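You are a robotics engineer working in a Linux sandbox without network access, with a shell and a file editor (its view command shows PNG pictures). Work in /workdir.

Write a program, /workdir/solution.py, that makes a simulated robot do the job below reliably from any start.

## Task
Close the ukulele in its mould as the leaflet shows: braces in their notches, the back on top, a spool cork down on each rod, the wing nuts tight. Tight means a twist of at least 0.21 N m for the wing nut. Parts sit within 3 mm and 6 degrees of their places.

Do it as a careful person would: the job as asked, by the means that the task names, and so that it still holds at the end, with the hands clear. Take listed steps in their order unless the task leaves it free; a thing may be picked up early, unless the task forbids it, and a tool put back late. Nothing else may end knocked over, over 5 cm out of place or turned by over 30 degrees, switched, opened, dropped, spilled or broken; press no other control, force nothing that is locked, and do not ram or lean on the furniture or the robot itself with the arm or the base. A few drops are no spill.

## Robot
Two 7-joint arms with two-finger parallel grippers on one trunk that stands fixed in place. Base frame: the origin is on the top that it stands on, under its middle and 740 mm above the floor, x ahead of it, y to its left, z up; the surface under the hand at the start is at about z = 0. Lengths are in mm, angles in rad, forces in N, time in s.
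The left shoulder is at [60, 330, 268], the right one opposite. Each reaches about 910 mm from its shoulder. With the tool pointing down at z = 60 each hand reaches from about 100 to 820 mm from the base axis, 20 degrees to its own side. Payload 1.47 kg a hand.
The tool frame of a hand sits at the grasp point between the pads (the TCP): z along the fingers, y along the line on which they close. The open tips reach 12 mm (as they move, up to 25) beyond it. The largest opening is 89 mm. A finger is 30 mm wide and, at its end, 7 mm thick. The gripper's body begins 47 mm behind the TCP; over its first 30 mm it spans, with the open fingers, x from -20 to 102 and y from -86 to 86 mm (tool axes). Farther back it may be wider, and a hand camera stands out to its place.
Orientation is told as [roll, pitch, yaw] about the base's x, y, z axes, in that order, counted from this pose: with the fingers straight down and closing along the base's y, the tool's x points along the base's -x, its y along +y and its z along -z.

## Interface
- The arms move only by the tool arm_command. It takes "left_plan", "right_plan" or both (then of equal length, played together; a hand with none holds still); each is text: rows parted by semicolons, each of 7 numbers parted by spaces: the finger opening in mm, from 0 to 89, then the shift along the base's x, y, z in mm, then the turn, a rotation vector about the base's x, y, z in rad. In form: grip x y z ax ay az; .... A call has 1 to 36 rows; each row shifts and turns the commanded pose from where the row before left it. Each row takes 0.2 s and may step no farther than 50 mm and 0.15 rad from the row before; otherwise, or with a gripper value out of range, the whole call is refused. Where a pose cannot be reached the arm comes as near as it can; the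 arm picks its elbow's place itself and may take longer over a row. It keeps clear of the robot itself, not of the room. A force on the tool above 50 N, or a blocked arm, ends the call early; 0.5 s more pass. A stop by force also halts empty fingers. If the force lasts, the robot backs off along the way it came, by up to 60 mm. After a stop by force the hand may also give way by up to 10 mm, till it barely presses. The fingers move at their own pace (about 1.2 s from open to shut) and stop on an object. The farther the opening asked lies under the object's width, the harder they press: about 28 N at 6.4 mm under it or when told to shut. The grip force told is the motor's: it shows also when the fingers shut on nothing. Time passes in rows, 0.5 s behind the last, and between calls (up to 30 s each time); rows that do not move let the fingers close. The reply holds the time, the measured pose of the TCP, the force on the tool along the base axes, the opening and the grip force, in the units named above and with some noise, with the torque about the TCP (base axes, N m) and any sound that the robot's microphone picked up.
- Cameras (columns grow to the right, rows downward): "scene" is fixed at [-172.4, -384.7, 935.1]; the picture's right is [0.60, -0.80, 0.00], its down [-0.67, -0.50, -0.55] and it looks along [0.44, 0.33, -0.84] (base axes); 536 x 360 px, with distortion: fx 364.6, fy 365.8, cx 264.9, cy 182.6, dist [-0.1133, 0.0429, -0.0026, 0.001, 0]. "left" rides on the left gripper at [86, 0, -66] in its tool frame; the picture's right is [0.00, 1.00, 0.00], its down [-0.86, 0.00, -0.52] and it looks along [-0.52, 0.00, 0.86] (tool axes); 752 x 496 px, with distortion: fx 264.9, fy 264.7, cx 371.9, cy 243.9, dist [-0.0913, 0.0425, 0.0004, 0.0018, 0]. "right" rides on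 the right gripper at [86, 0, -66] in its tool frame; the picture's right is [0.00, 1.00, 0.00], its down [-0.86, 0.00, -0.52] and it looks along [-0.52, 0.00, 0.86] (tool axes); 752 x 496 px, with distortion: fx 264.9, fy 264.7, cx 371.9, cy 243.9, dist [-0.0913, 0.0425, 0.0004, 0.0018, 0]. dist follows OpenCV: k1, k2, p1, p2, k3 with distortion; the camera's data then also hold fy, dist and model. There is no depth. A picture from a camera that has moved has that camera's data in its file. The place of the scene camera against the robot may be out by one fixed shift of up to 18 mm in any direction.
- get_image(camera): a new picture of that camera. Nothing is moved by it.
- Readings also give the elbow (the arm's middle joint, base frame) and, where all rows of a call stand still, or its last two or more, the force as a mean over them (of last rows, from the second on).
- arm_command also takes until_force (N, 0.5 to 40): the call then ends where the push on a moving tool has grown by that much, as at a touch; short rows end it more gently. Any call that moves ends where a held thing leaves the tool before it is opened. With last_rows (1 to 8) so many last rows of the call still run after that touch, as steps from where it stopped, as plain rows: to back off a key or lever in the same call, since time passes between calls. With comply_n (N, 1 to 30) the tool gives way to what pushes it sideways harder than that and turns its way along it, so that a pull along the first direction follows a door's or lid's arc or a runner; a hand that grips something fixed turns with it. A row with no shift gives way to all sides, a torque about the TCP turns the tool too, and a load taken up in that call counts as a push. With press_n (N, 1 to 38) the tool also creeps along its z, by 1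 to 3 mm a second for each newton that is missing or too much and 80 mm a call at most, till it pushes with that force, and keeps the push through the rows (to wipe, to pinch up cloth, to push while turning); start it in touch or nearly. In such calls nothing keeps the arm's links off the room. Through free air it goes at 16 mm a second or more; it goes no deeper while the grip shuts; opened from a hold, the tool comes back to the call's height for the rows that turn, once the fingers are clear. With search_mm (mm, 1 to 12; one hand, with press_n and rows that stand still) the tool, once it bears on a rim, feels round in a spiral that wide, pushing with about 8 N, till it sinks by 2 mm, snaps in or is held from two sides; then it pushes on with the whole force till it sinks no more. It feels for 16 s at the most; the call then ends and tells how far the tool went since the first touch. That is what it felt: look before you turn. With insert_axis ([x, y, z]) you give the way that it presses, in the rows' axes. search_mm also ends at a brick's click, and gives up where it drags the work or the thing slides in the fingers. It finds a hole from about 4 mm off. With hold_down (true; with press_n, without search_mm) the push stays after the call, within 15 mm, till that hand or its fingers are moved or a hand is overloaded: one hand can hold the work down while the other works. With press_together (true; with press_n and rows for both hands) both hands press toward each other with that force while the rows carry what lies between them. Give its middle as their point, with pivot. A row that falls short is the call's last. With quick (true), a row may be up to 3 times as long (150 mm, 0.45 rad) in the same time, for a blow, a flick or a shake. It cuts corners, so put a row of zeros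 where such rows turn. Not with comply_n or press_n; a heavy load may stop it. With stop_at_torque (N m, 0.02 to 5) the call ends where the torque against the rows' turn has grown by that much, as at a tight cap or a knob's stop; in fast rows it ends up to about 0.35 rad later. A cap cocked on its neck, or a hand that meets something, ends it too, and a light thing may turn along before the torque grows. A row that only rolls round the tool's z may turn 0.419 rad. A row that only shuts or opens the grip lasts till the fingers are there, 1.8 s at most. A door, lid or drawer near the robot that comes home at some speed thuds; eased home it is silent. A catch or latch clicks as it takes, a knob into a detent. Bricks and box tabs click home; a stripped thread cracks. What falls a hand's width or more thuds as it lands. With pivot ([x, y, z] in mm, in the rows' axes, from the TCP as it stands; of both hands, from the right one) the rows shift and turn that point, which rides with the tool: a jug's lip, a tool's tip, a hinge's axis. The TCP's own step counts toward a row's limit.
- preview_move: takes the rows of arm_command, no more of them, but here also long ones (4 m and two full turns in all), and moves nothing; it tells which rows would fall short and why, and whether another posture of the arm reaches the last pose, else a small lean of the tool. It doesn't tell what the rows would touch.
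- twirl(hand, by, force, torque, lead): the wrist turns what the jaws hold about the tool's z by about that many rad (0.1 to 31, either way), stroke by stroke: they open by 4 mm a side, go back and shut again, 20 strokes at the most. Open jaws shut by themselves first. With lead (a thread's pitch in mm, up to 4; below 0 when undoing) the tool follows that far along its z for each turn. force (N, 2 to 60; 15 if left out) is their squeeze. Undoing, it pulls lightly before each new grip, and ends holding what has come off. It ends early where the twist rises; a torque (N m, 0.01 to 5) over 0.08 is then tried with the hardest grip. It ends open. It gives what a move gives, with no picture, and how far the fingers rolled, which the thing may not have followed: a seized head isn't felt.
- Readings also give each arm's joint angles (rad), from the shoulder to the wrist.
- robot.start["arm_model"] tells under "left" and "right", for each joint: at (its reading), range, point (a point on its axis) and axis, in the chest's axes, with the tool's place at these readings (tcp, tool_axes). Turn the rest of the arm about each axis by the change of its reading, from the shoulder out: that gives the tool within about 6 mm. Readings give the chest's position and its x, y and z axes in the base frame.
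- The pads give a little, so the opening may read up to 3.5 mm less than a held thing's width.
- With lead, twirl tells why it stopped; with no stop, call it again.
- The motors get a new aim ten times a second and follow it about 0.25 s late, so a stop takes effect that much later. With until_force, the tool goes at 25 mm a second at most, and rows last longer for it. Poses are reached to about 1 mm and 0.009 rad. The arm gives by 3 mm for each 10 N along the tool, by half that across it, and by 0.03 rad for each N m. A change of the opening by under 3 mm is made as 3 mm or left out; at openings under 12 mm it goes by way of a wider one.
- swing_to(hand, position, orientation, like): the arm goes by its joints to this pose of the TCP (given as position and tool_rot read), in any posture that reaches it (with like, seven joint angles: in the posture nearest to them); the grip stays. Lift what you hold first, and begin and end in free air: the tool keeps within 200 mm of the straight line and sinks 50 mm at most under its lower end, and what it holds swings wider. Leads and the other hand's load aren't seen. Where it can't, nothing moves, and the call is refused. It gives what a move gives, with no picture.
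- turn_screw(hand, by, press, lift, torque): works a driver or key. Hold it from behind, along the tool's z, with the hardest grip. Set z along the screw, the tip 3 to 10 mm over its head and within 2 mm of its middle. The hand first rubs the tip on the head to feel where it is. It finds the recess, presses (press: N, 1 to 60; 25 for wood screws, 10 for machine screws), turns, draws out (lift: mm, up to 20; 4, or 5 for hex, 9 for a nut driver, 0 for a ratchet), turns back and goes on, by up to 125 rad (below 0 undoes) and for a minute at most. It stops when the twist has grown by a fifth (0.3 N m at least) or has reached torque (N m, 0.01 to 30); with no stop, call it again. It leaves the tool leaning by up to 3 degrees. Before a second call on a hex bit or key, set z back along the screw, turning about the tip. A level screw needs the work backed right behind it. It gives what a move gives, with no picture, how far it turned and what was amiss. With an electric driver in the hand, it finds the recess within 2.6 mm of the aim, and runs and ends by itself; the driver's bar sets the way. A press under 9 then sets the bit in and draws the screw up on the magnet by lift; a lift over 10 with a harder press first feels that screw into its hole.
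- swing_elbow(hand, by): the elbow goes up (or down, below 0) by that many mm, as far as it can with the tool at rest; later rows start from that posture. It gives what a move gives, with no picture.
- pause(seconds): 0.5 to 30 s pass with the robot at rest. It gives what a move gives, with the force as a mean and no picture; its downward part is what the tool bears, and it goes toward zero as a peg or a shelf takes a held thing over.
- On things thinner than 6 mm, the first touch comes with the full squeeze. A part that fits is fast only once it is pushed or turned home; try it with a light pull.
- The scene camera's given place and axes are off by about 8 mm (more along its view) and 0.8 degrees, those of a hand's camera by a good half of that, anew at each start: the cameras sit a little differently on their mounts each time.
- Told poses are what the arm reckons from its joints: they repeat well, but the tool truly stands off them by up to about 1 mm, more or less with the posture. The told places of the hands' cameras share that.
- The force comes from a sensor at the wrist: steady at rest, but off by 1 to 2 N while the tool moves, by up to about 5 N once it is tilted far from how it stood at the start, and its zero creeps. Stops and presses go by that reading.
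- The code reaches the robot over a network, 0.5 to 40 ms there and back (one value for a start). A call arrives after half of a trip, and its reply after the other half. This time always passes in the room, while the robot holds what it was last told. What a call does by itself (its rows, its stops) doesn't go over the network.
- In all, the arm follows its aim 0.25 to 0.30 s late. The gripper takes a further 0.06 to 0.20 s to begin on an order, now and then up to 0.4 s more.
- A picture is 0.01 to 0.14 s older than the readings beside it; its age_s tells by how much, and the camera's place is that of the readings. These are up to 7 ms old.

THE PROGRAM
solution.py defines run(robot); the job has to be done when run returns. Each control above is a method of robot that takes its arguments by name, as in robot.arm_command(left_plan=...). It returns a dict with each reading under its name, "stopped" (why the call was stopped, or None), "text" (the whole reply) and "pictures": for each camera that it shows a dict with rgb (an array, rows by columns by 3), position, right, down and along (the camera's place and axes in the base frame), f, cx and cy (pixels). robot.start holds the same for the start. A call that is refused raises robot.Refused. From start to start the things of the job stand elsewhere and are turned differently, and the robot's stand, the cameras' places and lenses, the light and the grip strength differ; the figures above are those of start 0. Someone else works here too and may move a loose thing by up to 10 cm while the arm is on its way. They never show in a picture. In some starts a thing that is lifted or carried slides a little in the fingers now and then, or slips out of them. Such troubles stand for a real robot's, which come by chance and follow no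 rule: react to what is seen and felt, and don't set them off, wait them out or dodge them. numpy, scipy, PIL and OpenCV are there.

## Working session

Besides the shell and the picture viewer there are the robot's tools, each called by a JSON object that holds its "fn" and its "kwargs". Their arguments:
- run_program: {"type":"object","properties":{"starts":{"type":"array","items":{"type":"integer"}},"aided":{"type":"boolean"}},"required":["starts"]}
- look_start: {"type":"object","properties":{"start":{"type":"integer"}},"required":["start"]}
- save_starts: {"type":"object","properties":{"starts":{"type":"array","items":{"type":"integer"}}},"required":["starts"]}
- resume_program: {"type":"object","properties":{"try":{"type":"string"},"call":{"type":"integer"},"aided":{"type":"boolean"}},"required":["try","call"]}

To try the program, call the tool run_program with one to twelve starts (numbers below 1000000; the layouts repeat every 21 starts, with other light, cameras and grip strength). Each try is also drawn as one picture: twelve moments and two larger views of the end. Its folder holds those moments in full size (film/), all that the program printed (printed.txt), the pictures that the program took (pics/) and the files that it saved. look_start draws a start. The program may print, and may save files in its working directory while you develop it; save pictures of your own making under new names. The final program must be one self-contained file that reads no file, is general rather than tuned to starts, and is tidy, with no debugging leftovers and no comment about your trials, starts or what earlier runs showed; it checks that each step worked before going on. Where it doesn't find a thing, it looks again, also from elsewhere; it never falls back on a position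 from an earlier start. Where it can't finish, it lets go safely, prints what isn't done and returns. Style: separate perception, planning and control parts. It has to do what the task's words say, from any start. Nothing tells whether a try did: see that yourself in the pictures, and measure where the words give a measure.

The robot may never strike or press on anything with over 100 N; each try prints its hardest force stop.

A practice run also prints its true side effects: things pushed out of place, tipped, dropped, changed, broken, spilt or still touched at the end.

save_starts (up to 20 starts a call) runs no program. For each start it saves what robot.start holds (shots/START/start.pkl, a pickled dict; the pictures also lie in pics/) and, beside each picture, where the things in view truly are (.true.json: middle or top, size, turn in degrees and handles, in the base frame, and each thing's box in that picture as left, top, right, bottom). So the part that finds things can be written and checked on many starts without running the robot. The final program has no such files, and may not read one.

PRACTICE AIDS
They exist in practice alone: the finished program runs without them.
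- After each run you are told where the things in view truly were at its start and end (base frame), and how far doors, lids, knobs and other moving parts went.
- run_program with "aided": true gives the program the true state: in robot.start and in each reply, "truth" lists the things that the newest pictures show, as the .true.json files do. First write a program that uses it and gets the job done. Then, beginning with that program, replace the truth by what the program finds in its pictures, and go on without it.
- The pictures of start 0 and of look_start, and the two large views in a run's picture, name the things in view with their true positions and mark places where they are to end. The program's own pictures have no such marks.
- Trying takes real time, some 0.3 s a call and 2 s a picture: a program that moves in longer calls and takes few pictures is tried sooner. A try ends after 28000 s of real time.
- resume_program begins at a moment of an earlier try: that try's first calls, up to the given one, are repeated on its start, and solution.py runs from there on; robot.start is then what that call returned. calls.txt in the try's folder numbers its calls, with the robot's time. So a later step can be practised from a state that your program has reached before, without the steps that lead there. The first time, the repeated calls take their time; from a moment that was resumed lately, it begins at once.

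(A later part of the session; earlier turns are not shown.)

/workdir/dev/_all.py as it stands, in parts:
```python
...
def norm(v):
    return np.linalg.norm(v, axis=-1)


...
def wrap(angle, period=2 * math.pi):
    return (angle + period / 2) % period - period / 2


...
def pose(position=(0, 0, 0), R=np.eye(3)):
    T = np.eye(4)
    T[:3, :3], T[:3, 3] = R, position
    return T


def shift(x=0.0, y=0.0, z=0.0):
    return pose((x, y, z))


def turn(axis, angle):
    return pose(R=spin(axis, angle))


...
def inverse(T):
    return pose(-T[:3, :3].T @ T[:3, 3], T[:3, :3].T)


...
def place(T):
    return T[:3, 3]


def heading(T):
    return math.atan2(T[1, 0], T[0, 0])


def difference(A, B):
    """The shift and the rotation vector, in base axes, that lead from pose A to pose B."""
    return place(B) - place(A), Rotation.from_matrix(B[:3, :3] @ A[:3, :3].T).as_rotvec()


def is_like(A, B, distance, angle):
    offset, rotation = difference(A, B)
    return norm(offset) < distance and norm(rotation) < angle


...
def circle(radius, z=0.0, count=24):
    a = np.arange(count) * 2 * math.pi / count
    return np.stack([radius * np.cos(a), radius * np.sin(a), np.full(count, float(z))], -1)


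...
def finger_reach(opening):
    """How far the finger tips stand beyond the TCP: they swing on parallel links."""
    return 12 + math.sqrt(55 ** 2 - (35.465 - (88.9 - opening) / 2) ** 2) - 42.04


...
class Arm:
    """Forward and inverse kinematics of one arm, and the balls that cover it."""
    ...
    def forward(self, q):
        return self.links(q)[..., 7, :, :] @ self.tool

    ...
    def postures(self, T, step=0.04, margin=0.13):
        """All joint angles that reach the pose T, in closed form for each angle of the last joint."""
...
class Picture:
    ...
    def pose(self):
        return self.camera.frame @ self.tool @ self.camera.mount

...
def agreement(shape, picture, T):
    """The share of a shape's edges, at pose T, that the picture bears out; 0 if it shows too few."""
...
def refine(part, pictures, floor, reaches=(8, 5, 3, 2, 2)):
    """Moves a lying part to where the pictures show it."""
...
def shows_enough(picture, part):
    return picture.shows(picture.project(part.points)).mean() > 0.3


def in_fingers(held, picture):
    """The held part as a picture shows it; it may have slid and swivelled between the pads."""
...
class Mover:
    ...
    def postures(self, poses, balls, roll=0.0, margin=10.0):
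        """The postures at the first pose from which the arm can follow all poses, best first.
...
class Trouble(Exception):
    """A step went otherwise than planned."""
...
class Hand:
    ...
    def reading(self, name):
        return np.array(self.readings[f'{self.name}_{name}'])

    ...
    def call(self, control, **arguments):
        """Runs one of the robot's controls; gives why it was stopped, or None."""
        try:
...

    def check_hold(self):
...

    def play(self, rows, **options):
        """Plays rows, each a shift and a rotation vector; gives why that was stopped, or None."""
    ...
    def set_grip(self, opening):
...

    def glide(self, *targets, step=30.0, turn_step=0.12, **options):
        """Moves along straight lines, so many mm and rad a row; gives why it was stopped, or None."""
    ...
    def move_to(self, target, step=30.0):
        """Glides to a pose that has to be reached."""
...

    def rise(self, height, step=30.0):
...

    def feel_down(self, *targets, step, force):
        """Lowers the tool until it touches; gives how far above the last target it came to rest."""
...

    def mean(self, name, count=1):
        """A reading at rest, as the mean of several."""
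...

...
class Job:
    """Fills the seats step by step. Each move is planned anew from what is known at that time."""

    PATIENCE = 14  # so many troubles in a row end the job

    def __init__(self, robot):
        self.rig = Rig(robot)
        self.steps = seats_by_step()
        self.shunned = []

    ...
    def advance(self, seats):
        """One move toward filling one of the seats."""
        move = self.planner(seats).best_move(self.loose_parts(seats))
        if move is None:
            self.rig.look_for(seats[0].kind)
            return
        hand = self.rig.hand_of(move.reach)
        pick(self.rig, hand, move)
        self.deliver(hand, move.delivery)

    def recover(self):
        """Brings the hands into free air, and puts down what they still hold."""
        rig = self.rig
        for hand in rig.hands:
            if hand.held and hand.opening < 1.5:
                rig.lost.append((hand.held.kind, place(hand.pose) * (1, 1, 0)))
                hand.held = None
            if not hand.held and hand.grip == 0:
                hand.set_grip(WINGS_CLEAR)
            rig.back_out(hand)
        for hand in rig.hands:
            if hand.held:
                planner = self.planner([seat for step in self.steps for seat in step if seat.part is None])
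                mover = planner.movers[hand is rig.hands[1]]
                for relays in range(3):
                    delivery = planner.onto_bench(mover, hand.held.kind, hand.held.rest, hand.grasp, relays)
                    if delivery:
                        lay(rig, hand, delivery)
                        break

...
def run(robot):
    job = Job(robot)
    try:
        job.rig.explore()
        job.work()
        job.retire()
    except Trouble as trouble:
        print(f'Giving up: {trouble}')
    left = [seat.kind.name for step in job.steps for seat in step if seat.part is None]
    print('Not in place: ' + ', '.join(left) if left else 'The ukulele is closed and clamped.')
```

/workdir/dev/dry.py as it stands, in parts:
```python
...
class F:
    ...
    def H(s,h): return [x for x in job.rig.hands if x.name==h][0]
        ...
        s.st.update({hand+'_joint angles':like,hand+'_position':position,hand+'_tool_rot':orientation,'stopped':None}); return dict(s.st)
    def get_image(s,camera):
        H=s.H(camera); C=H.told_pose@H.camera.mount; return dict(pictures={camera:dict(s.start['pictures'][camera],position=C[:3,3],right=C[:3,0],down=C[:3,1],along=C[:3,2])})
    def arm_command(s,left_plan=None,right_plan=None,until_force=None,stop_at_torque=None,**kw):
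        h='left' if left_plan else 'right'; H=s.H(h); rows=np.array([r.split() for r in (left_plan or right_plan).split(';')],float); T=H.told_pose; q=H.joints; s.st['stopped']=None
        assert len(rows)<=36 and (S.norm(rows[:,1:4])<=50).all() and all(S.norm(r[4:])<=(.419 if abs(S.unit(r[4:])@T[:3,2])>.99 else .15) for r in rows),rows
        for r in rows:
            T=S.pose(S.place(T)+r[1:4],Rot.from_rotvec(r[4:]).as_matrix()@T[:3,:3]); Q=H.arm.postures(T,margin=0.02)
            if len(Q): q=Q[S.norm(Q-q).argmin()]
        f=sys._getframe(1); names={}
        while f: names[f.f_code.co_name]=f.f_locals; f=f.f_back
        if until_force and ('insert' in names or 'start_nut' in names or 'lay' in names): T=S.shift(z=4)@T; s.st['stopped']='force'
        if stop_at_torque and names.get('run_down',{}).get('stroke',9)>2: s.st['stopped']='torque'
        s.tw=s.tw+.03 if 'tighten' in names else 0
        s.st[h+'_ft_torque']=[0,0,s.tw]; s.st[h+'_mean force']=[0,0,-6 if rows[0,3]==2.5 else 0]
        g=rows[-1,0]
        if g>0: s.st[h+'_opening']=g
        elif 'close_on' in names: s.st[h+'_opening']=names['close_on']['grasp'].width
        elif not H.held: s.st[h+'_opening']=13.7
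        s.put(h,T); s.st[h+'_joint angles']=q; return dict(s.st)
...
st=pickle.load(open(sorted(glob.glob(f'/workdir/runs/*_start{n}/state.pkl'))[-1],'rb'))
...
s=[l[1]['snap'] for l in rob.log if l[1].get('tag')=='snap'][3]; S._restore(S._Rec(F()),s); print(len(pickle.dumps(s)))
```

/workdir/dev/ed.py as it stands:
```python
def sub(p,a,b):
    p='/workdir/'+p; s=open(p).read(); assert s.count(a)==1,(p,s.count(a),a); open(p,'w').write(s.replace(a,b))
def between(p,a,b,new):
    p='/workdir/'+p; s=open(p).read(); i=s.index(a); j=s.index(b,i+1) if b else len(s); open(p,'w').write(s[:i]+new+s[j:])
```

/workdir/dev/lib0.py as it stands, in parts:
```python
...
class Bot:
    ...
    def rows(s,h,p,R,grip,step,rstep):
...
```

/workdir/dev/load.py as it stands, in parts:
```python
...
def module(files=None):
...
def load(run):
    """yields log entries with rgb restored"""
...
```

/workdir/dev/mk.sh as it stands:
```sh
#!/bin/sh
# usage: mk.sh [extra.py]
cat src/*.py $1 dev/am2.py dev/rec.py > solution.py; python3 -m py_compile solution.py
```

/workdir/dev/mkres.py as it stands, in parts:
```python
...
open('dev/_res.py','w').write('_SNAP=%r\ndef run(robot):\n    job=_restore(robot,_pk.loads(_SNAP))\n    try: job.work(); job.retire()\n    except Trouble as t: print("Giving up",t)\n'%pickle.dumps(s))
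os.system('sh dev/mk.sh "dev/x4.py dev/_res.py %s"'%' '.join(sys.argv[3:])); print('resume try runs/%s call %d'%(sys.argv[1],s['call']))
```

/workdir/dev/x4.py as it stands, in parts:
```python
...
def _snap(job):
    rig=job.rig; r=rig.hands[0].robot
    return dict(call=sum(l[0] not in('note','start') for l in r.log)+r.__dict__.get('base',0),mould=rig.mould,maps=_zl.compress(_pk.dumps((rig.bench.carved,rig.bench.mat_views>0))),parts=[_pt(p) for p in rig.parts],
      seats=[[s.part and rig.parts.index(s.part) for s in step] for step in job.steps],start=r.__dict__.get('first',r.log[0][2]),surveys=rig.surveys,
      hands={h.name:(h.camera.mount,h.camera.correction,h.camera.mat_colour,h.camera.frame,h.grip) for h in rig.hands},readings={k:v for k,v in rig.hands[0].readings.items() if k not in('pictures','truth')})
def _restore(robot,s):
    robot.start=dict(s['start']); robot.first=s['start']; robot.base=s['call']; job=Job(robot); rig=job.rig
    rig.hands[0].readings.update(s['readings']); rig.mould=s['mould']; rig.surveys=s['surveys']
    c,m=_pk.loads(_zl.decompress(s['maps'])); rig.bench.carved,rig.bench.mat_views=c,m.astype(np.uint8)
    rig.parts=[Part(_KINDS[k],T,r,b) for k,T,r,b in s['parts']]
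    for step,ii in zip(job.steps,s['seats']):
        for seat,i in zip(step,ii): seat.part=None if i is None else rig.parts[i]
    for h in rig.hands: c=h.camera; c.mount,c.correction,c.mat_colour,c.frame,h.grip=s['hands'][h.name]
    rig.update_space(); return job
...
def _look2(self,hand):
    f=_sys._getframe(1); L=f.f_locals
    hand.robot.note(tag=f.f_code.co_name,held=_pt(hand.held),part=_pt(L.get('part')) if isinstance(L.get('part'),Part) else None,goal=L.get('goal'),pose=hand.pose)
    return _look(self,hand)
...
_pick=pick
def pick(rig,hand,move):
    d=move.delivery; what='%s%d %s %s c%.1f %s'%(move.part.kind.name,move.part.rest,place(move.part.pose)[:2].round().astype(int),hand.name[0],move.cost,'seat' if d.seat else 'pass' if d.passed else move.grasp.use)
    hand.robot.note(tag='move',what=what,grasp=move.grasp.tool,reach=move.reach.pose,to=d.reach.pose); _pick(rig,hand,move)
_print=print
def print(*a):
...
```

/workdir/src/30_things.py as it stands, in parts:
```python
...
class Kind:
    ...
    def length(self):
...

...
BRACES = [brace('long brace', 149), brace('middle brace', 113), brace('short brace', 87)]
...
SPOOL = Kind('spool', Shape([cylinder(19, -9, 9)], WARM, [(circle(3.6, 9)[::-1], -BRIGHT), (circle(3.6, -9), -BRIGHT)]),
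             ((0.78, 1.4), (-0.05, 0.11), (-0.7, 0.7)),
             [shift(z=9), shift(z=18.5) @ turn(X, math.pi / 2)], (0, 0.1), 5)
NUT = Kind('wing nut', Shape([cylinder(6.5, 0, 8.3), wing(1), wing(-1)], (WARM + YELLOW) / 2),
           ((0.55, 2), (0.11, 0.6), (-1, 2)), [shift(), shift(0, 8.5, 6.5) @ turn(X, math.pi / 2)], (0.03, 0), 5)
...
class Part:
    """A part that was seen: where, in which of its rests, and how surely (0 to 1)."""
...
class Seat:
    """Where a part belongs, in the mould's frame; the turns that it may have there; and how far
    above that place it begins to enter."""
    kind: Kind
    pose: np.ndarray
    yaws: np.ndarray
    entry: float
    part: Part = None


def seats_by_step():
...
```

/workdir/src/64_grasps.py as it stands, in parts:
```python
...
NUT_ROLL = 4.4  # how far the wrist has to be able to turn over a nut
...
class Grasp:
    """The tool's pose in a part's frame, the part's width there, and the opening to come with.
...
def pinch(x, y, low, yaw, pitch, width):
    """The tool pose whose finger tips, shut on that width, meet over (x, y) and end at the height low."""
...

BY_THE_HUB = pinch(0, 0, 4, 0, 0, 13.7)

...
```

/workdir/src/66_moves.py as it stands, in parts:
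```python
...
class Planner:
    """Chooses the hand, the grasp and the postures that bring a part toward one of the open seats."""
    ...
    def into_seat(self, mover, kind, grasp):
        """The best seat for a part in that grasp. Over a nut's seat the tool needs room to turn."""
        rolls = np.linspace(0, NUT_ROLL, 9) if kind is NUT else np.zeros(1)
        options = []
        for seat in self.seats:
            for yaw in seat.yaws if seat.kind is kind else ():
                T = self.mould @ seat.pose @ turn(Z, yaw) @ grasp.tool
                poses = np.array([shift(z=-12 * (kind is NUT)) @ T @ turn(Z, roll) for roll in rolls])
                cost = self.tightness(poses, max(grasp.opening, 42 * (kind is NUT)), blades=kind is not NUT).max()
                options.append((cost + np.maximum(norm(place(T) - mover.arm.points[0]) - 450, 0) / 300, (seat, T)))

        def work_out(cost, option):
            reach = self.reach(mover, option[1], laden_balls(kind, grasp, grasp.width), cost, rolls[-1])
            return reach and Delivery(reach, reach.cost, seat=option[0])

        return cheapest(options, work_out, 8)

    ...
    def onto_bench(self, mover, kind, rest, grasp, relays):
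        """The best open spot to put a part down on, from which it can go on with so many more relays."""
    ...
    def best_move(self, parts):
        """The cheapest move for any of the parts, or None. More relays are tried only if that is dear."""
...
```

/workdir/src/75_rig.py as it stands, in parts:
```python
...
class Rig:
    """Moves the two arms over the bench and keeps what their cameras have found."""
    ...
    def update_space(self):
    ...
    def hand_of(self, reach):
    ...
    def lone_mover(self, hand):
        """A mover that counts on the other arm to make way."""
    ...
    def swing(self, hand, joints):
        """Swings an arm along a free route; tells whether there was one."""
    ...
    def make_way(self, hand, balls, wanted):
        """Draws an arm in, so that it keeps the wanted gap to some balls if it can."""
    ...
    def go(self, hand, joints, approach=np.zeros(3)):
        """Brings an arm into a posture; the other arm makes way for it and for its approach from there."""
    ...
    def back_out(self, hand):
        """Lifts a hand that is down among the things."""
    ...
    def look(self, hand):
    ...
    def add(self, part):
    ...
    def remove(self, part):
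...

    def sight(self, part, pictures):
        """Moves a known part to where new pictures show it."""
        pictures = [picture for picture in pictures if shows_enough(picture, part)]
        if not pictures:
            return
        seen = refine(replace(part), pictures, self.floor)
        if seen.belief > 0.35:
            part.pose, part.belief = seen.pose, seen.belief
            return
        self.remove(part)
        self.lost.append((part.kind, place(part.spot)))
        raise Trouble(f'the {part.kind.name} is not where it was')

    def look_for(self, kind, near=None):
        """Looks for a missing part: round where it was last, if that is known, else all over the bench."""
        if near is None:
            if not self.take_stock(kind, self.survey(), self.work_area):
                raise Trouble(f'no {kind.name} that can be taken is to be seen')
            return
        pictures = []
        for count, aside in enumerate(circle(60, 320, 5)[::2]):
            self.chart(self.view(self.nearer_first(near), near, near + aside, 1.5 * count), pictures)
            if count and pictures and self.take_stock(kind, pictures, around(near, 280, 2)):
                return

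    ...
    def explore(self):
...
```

```bash
cd /workdir; cat > src/77_handling.py <<'E'
# ======================================================================================
# Control: taking parts and putting them down
# ======================================================================================

def close_on(hand, part, grasp):
    """Shuts the fingers on a part; they centre it and square it to the pads."""
    planned = inverse(grasp.tool)
    x, _, z = place(inverse(hand.pose) @ part.pose) - place(planned)
    hand.set_grip(0)
    turns_in_the_grip = part.kind is NUT and part.rest and grasp.use == 'carry'
    if not (10 if turns_in_the_grip else max(grasp.width - 2.5, 1.5)) < hand.opening < grasp.width + 2:
        hand.set_grip(max(grasp.opening, round(hand.opening + 6)))
        raise Trouble(f'the fingers missed the {part.kind.name}')
    hand.held, hand.grasp = Part(part.kind, shift(x, 0, z) @ planned, part.rest), grasp


def let_go(hand):
    hand.held = None
    hand.set_grip(max(hand.grasp.opening, round(hand.opening + 9)))


def look_at_held(rig, hand):
    """Learns from a picture how the part sits in the fingers; these hide a nut."""
    picture = rig.look(hand)
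    if hand.held.kind is not NUT:
        seen = in_fingers(hand.held, picture)
        if seen.belief > 0.55:
            hand.held = seen


def pick(rig, hand, move):
    """Takes a part after a look from above and one from close by; not if it lies otherwise than planned."""
    part, grasp, reach = move.part, move.grasp, move.reach
    on_part, pictures = inverse(part.pose) @ reach.pose, []
    hand.set_grip(grasp.opening)
    rig.go(hand, reach.joints, reach.approach)
    for last in (False, True):
        pictures.append(rig.look(hand))
        if not rig.sight(part, pictures) or not is_like(part.pose @ on_part, reach.pose, 4, 0.15):
            return False
        target = part.pose @ on_part
        if not last:
            hand.move_to(shift(z=42) @ target)
    short = hand.feel_down(shift(z=24) @ target, target, step=2.5 if grasp.cramped else 5, force=4)
    if short > 4:
        raise Trouble(f'something is in the way at the {part.kind.name}')
    if hand.readings['stopped']:
        hand.rise(0.3 + max(0, finger_reach(grasp.width) - finger_reach(grasp.opening)))
    close_on(hand, part, grasp)
    rig.remove(part)
    hand.move_to(shift(*reach.approach) @ hand.aim)
    look_at_held(rig, hand)
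    return True


def tool_for(hand, goal, height):
    """The tool's pose that has the held part so far above its goal."""
    return shift(z=height) @ goal @ inverse(hand.held.pose)


def lay(rig, hand, delivery):
    """Puts the held part down on the bench."""
    reach = delivery.reach
    rig.go(hand, reach.joints, reach.approach)
    hand.move_to(shift(z=30) @ reach.pose)
    hand.feel_down(shift(z=12) @ reach.pose, shift(z=-6) @ reach.pose, step=2.5, force=2.5)
    let_go(hand)
    rig.add(replace(delivery.laid))
    hand.move_to(shift(*reach.approach) @ reach.pose)


def pass_on(rig, hand, delivery):
    """Holds a part out to the other hand, which takes it."""
    move, other = delivery.passed, rig.other(hand)
    other.set_grip(move.grasp.opening)
    rig.go(hand, delivery.reach.joints)
    look_at_held(rig, hand)
    hand.move_to(tool_for(hand, move.part.pose, 0))
    if not rig.swing(other, move.reach.joints):
        raise Trouble(f'no way for the {other.name} arm')
    hand.check_hold()
    offered = replace(hand.held, pose=hand.pose @ hand.held.pose, rest=move.part.rest)
    rig.look(other)
    target = offered.pose @ move.grasp.tool
    try:
        if other.glide(target @ shift(z=-30), target, step=5, until_force=5):
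            raise Trouble('the hands are in the way of each other')
        close_on(other, offered, move.grasp)
    except Trouble:
        other.glide(target @ shift(z=-80))
        raise
    let_go(hand)
    hand.move_to(hand.aim @ shift(z=-80))


def come_over_seat(rig, hand, delivery):
    """Brings the held part over its seat; gives the pose that it is to have there."""
    reach, seat = delivery.reach, delivery.seat
    goal = reach.pose @ inverse(hand.grasp.tool)
    rig.go(hand, reach.joints, reach.approach)
    hand.move_to(tool_for(hand, goal, seat.entry + 25))
    look_at_held(rig, hand)
    return goal


def lower_onto(hand, goal, entry, force):
    """Lowers the held part toward its goal until it touches; gives how far above the goal that is."""
    return hand.feel_down(tool_for(hand, goal, entry + 3), tool_for(hand, goal, -4), step=2.5, force=force) - 4


def asides_for(kind):
    """The small shifts to try in turn when a part meets an edge. The pads leave a brace unsure along its length."""
    if kind in BRACES:
        return np.array([(0, 0, 0), (0.9, 0, 0), (-0.9, 0, 0), (1.8, 0, 0), (-1.8, 0, 0), (0, 0.8, 0), (0, -0.8, 0),
                         (2.7, 0, 0), (-2.7, 0, 0)])
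    return np.vstack([np.zeros(3), circle(1.2, count=3 if kind is SPOOL else 6)])


def insert(rig, hand, delivery):
    """Lowers the held part into its seat; where it meets an edge, it feels for the way in."""
    seat, goal = delivery.seat, come_over_seat(rig, hand, delivery)
    for aside in asides_for(seat.kind):
        aim = goal @ shift(*aside)
        high = lower_onto(hand, aim, seat.entry, 3.5)
        if seat.kind is SPOOL and abs(high - seat.entry) < 6:
            hand.play(np.zeros((3, 6)), press_n=9, search_mm=5, insert_axis=[0, 0, -1])
            high = place(hand.pose @ hand.held.pose)[2] - place(goal)[2]
        elif 1.5 < high < seat.entry - 6:
            high = hand.feel_down(tool_for(hand, aim, -4), step=1.5, force=7) - 4
        if abs(high) < 2.5:
            break
        hand.move_to(tool_for(hand, aim, max(seat.entry, high) + 4))
    else:
        raise Trouble(f'the {seat.kind.name} does not go into its place')
    let_go(hand)
    seat.part, seat.done = Part(seat.kind, goal), True
    rig.add(seat.part)
    hand.move_to(shift(*delivery.reach.approach) @ delivery.reach.pose)
    rig.look(hand)


# ======================================================================================
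# Control: the wing nuts
# ======================================================================================

THREAD_PITCH = 1.0
TIGHT = 0.38  # N m, well over the least twist that counts
NUT_STIFFNESS = 0.9  # N m for each rad that a nut turns after it has met its spool


def screw_rows(angle):
    """Rows that turn the tool clockwise, as seen from above, and follow the thread."""
    count = 1 + int(abs(angle) / 0.4)
    return np.tile((0, 0, -THREAD_PITCH * angle / (2 * math.pi), 0, 0, -angle), (count, 1)) / count


def thread_holds(hand):
    """Pulls lightly at a nut: the hand does not rise if the thread has taken it."""
    start, height = hand.aim, place(hand.pose)[2]
    hand.glide(shift(z=height + 3 - place(start)[2]) @ start)
    risen = place(hand.pose)[2] - height
    hand.glide(shift(z=height - place(start)[2]) @ start)
    return risen < 1.2


def start_nut(rig, hand, delivery):
    """Sets the held nut on its rod and gives it half a turn, till the thread holds it."""
    goal = come_over_seat(rig, hand, delivery)
    for aside in (0, 1.5, -1.5):
        aim = goal @ shift(aside)
        high = lower_onto(hand, aim, 0, 3)
        if not -3 < high < 6:
            break
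        hand.play(np.vstack([(0, 0, -0.8, 0, 0, 0), screw_rows(math.pi)]))
        if thread_holds(hand):
            hand.held = None
            delivery.seat.part = Part(NUT, shift(z=-6) @ goal)
            rig.add(delivery.seat.part)
            return
        hand.rise(6)
        hand.play(screw_rows(-math.pi))
    raise Trouble('the wing nut does not take on its thread')


def tighten(hand, room, zero):
    """Turns a gripped nut on in small steps, by so many rad at most; tells whether it is tight."""
    while True:
        felt = hand.reading('ft_torque')[2] - zero
        if felt > TIGHT - 0.08:
            felt = hand.mean('ft_torque', 3)[2] - zero
        if felt > TIGHT or room < 0.03:
            return felt > TIGHT
        angle = min(room, np.clip((TIGHT + 0.02 - felt) / NUT_STIFFNESS, 0.04, 0.2))
        hand.play(screw_rows(angle))
        room -= angle


def run_down(hand, start):
    """Turns a started nut down by its hub, half a turn at a time from the tool's pose start on, till it is tight."""
    def turned():
        return NUT_ROLL / 2 - wrap(heading(hand.aim) - heading(start) + NUT_ROLL / 2)

    for _ in range(18):
        hand.set_grip(BY_THE_HUB.opening)
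        angle = max(0, turned() - math.pi)
        back = np.r_[place(start) - place(hand.aim), 0, 0, turned() - angle]
        hand.play(np.tile(back / 9, (9, 1)))
        zero = hand.reading('ft_torque')[2]
        hand.set_grip(0)
        if not 10 < hand.opening < 35:
            raise Trouble('the wing nut is not between the fingers')
        before = place(hand.pose)
        if hand.play(screw_rows(math.pi - angle), stop_at_torque=0.12):
            if tighten(hand, min(1.0, NUT_ROLL - turned()), zero):
                return
        elif not angle:
            axis = (before + place(hand.pose)) / 2
            start = shift(*(axis - place(start))[:2] / 2) @ start
    raise Trouble('the wing nut does not get tight')


def screw_on(rig, hand, delivery):
    """Screws the held nut onto its rod, or goes on with one that is there."""
    seat, reach = delivery.seat, delivery.reach
    if hand.held:
        start_nut(rig, hand, delivery)
    else:
        hand.set_grip(BY_THE_HUB.opening)
        rig.go(hand, reach.joints, reach.approach)
        hand.move_to(shift(z=25) @ reach.pose)
    start = pose(place(seat.part.pose @ BY_THE_HUB.tool), reach.pose[:3, :3])
    run_down(hand, start)
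    seat.part.pose, seat.done = hand.pose @ inverse(BY_THE_HUB.tool), True
    rig.update_space()
    hand.set_grip(BY_THE_HUB.opening)
    hand.move_to(shift(*reach.approach) @ hand.aim)
    rig.look(hand)


E
cat > src/80_job.py <<'E'
# ======================================================================================
# Control: the job
# ======================================================================================

class Job:
    """Fills the seats step by step. Each move is planned anew from what is known at that time."""

    PATIENCE = 20  # so many moves in a row that fill no seat end the job

    def __init__(self, robot):
        self.rig = Rig(robot)
        self.steps = seats_by_step()
        self.shunned = []

    def planner(self, seats):
        rig = self.rig
        return Planner([rig.lone_mover(hand) for hand in rig.hands], rig.mould, rig.floor, seats, rig.on_mat,
                       self.shunned)

    def loose_parts(self, seats):
        seated = [seat.part for step in self.steps for seat in step]
        return [part for part in self.rig.parts if part not in seated and any(seat.kind is part.kind for seat in seats)]

    def attempt(self, action, plan):
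        """Carries out a move or a delivery; its pose is shunned from now on if that goes wrong."""
        try:
            return action(self.rig, self.rig.hand_of(plan.reach), plan)
        except Trouble:
            self.shunned.append(plan.reach)
            raise

    def deliver(self, delivery):
        if delivery.passed:
            self.attempt(pass_on, delivery)
            self.deliver(delivery.passed.delivery)
        else:
            self.attempt(lay if delivery.laid else screw_on if delivery.seat.kind is NUT else insert, delivery)

    def advance(self, seats):
        """One move toward filling one of the seats."""
        started = [seat for seat in seats if seat.part]
        if started:
            planner = self.planner(started)
            deliveries = [planner.into_seat(mover, NUT, BY_THE_HUB) for mover in planner.movers]
            if not any(deliveries):
                raise Trouble('the wing nut is out of reach')
            self.deliver(min(filter(None, deliveries), key=lambda delivery: delivery.cost))
            return
        move = self.planner(seats).best_move(self.loose_parts(seats))
        if move is None:
            self.rig.look_for(seats[0].kind)
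        elif self.attempt(pick, move):
            self.deliver(move.delivery)

    def put_away(self, hand):
        planner = self.planner([seat for step in self.steps for seat in step if not seat.done])
        mover = planner.movers[hand is self.rig.hands[1]]
        for relays in range(3):
            delivery = planner.onto_bench(mover, hand.held.kind, hand.held.rest, hand.grasp, relays)
            if delivery:
                self.attempt(lay, delivery)
                return
        raise Trouble(f'there is no place to put the {hand.held.kind.name} down')

    def tidy_up(self):
        """Brings the hands into free air, and puts down what they still hold."""
        rig = self.rig
        for hand in rig.hands:
            if hand.held:
                hand.call('pause', seconds=1)
            if hand.held and hand.opening < 1.5:
                rig.lost.append((hand.held.kind, place(hand.pose) * (1, 1, 0)))
                hand.held = None
            if not hand.held and hand.grip == 0:
                hand.set_grip(BY_THE_HUB.opening)
            rig.back_out(hand)
        for hand in rig.hands:
            if hand.held:
                self.put_away(hand)

    def work(self):
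        moves = 0
        for step in self.steps:
            while seats := [seat for seat in step if not seat.done]:
                if moves > self.PATIENCE:
                    raise Trouble(f'no {seats[0].kind.name} gets into its place')
                try:
                    self.tidy_up()
                    while self.rig.lost:
                        self.rig.look_for(*self.rig.lost.pop())
                    self.advance(seats)
                except Trouble as trouble:
                    print(f'Trying again: {trouble}')
                moves = 0 if any(seat.done for seat in seats) else moves + 1

    def retire(self):
        self.tidy_up()
        over_mould = np.array([(*place(self.rig.mould)[:2], z, 160) for z in (100, 300)])
        for hand in self.rig.hands:
            self.rig.make_way(hand, over_mould, 30)


def run(robot):
    job = Job(robot)
    try:
        job.rig.explore()
        try:
            job.work()
        finally:
            job.retire()
    except Trouble as trouble:
        print(f'Giving up: {trouble}')
    left = [seat.kind.name for step in job.steps for seat in step if not seat.done]
    print('Not in place: ' + ', '.join(left) if left else 'The ukulele is closed and clamped.')
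E
python3 - <<'E'
import sys; sys.path.insert(0,'dev')
from ed import *
sub('src/30_things.py','''    part: Part = None
''','''    part: Part = None
    done: bool = False
''')
sub('src/64_grasps.py','BY_THE_HUB = pinch(0, 0, 4, 0, 0, 13.7)','BY_THE_HUB = Grasp(pinch(0, 0, 4, 0, 0, 13), 13, 42, 0)  # opened so far, the fingers pass round a nut\'s wings')
sub('src/66_moves.py','max(grasp.opening, 42 * (kind is NUT))','(BY_THE_HUB if kind is NUT else grasp).opening')
between('src/75_rig.py','    def sight(self','    def look_for','''    def sight(self, part, pictures):
        """Moves a known part to where new pictures show it; tells whether the last one still has it there."""
        pictures = [picture for picture in pictures if shows_enough(picture, part)]
        if not pictures:
            return True
        seen = refine(replace(part), pictures, self.floor)
        if seen.belief > 0.35 and agreement(part.kind.shape, pictures[-1], seen.pose) > 0.3:
            part.pose, part.belief = seen.pose, seen.belief
            self.update_space()
            return True
        self.remove(part)
        self.lost.append((part.kind, place(part.spot)))
        return False

''')
sub('dev/x4.py',"(h.camera.mount,h.camera.correction,h.camera.mat_colour,h.camera.frame,h.grip)","(h.camera.mount,h.camera.mat_colour,h.camera.frame,h.grip,h.told_aim,0)")
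sub('dev/x4.py',"c.mount,c.correction,c.mat_colour,c.frame,h.grip=s['hands'][h.name]","c.mount,c.mat_colour,c.frame,h.grip,h.told_aim,_=s['hands'][h.name]")
sub('dev/x4.py',"seats=[[s.part and rig.parts.index(s.part) for s in step]","seats=[[(s.part and rig.parts.index(s.part),s.done) for s in step]")
sub('dev/x4.py',"for seat,i in zip(step,ii): seat.part=None if i is None else rig.parts[i]","for seat,(i,seat.done) in zip(step,ii): seat.part=None if i is None else rig.parts[i]")
sub('dev/x4.py',"f=_sys._getframe(1); L=f.f_locals\n","f=_sys._getframe(1); f=f.f_back if f.f_code.co_name=='look_at_held' else f; L=f.f_locals\n")
sub('dev/x4.py',"; _pick(rig,hand,move)","; return _pick(rig,hand,move)")
sub('dev/dry.py',"if until_force and ('insert' in names or 'start_nut' in names or 'lay' in names): T=S.shift(z=4)@T; s.st['stopped']='force'","if until_force and ('insert' in names or 'start_nut' in names or 'lay' in names): T=S.shift(z=4)@T; s.st['stopped']='force'\n        if 'thread_holds' in names: T=H.told_pose")
sub('dev/dry.py',"names.get('run_down',{}).get('stroke',9)>2","names.get('run_down',{}).get('_',9)>2")
sub('dev/dry.py',"    def get_image","    def pause(s,seconds): return dict(s.st)\n    def get_image")
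sub('dev/dry.py',"T=H.told_pose; q=H.joints","T=H.told_aim; q=H.joints")
E
cat > dev/rs.py <<'E'
import sys; sys.path.insert(0,'dev')
from load import *
S=module(); st=pickle.load(open('shots/0/start.pkl','rb'))
for h in('left','right'):
    a=S.Arm(st['arm_model'][h],S.pose((0,0,268)),h=='left'); q=np.array(st[h+'_joint angles']); q2=q.copy(); q2[6]+=a.roll_sign*.3
    print(h,a.roll_sign,S.difference(a.forward(q),a.forward(q2))[1])
E
python3 dev/rs.py; sh dev/mk.sh dev/x4.py; export OMP_NUM_THREADS=1 OPENBLAS_NUM_THREADS=1; python3 dev/dry.py 42 & python3 dev/dry.py 35; wait
```

```text
left -1.0 [-0.   0.  -0.3]
right 1.0 [ 0.   0.  -0.3]
[0] Trying again: the wing nut does not get tight
[0] Trying again: the wing nut does not get tight
[0] Trying again: the wing nut does not get tight
[0] Trying again: the wing nut does not get tight
[0] Trying again: the wing nut does not get tight
[0] Trying again: the wing nut does not get tight
[0] Trying again: the wing nut does not get tight
[0] Trying again: the wing nut does not get tight
[0] Trying again: the wing nut does not get tight
[0] Trying again: the wing nut does not get tight
[0] Trying again: the wing nut does not get tight
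[0] Trying again: the wing nut does not get tight
[0] Trying again: the wing nut does not get tight
[0] Trying again: the wing nut does not get tight
[0] Trying again: the wing nut does not get tight
[0] Trying again: the wing nut does not get tight
[0] Trying again: the wing nut does not get tight
[0] Trying again: the wing nut does not get tight
[0] Trying again: the wing nut does not get tight
[0] Trying again: the wing nut does not get tight
[0] Trying again: the wing nut does not get tight
[0] Trying again: the wing nut does not get tight
[0] Trying again: the wing nut does not get tight
[0] Trying again: the wing nut does not get tight
[0] Trying again: the wing nut does not get tight
[0] Trying again: the wing nut does not get tight
[0] Trying again: the wing nut does not get tight
[0] Trying again: the wing nut does not get tight
[0] Trying again: the wing nut does not get tight
[0] Trying again: the wing nut does not get tight
[0] Trying again: the wing nut does not get tight
[0] Trying again: the wing nut does not get tight
[0] Trying again: the wing nut does not get tight
[0] Trying again: the wing nut does not get tight
[0] Trying again: the wing nut does not get tight
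[0] Trying again: the wing nut does not get tight
[0] Trying again: the wing nut does not get tight
[0] Trying again: the wing nut does not get tight
[0] Trying again: the wing nut does not get tight
[0] Trying again: the wing nut does not get tightTraceback (most recent call last):
  File "/workdir/dev/dry.py", line 43, in <module>
    t=time.time(); job.work(); job.retire(); print('calls',len([l for l in rob.log if l[0]!='note']),'pics',sum(l[0]=='get_image' for l in rob.log),round(time.time()-t),'s')
                   ~~~~~~~~^^
  File "/workdir/solution.py", line 2183, in work
    raise Trouble(f'no {seats[0].kind.name} gets into its place')
sol.Trouble: no wing nut gets into its place
Traceback (most recent call last):
  File "/workdir/dev/dry.py", line 43, in <module>
    t=time.time(); job.work(); job.retire(); print('calls',len([l for l in rob.log if l[0]!='note']),'pics',sum(l[0]=='get_image' for l in rob.log),round(time.time()-t),'s')
                   ~~~~~~~~^^
  File "/workdir/solution.py", line 2183, in work
    raise Trouble(f'no {seats[0].kind.name} gets into its place')
sol.Trouble: no wing nut gets into its place
```

```bash
cd /workdir; python3 - <<'E'
import sys; sys.path.insert(0,'dev')
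from ed import *
between('src/77_handling.py','    for _ in range(18):','    raise Trouble(\'the wing nut does not get tight','''    for _ in range(18):
        hand.set_grip(BY_THE_HUB.opening)
        back = np.r_[place(start) - place(hand.aim), 0, 0, min(turned(), math.pi)]
        hand.play(np.tile(back / 9, (9, 1)))
        zero = hand.reading('ft_torque')[2]
        hand.set_grip(0)
        if not 10 < hand.opening < 35:
            raise Trouble('the wing nut is not between the fingers')
        before = hand.pose
        while turned() < math.pi - 0.02 and hand.play(screw_rows(math.pi - turned()), stop_at_torque=0.12):
            if tighten(hand, min(1.0, NUT_ROLL - turned()), zero):
                return
        if hand.pose[:3, 0] @ before[:3, 0] < -0.98:  # the nut's axis lies midway between the ends of a half turn
            start = shift(*((place(before) + place(hand.pose)) / 2 - place(start))[:2] / 2) @ start
''')
sub('dev/dry.py',"s.tw=s.tw+.03 if","s.tw=s.tw-.9*rows[:,6].sum() if")
sub('dev/dry.py',"s.st['stopped']='torque'","s.st['stopped']='torque'; T=T@S.turn(S.Z,-1); Q=H.arm.postures(T,margin=0.02); q=Q[S.norm(Q-q).argmin()]")
E
sh dev/mk.sh dev/x4.py; export OMP_NUM_THREADS=1 OPENBLAS_NUM_THREADS=1; (python3 dev/dry.py 42 2>&1 | uniq -c| tail) & python3 dev/dry.py 35 2>&1 | uniq -c | tail; wait
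```

```text
      1 calls 514 pics 99 32 s
      1 32165
      1 calls 515 pics 94 43 s
      1 30163
```

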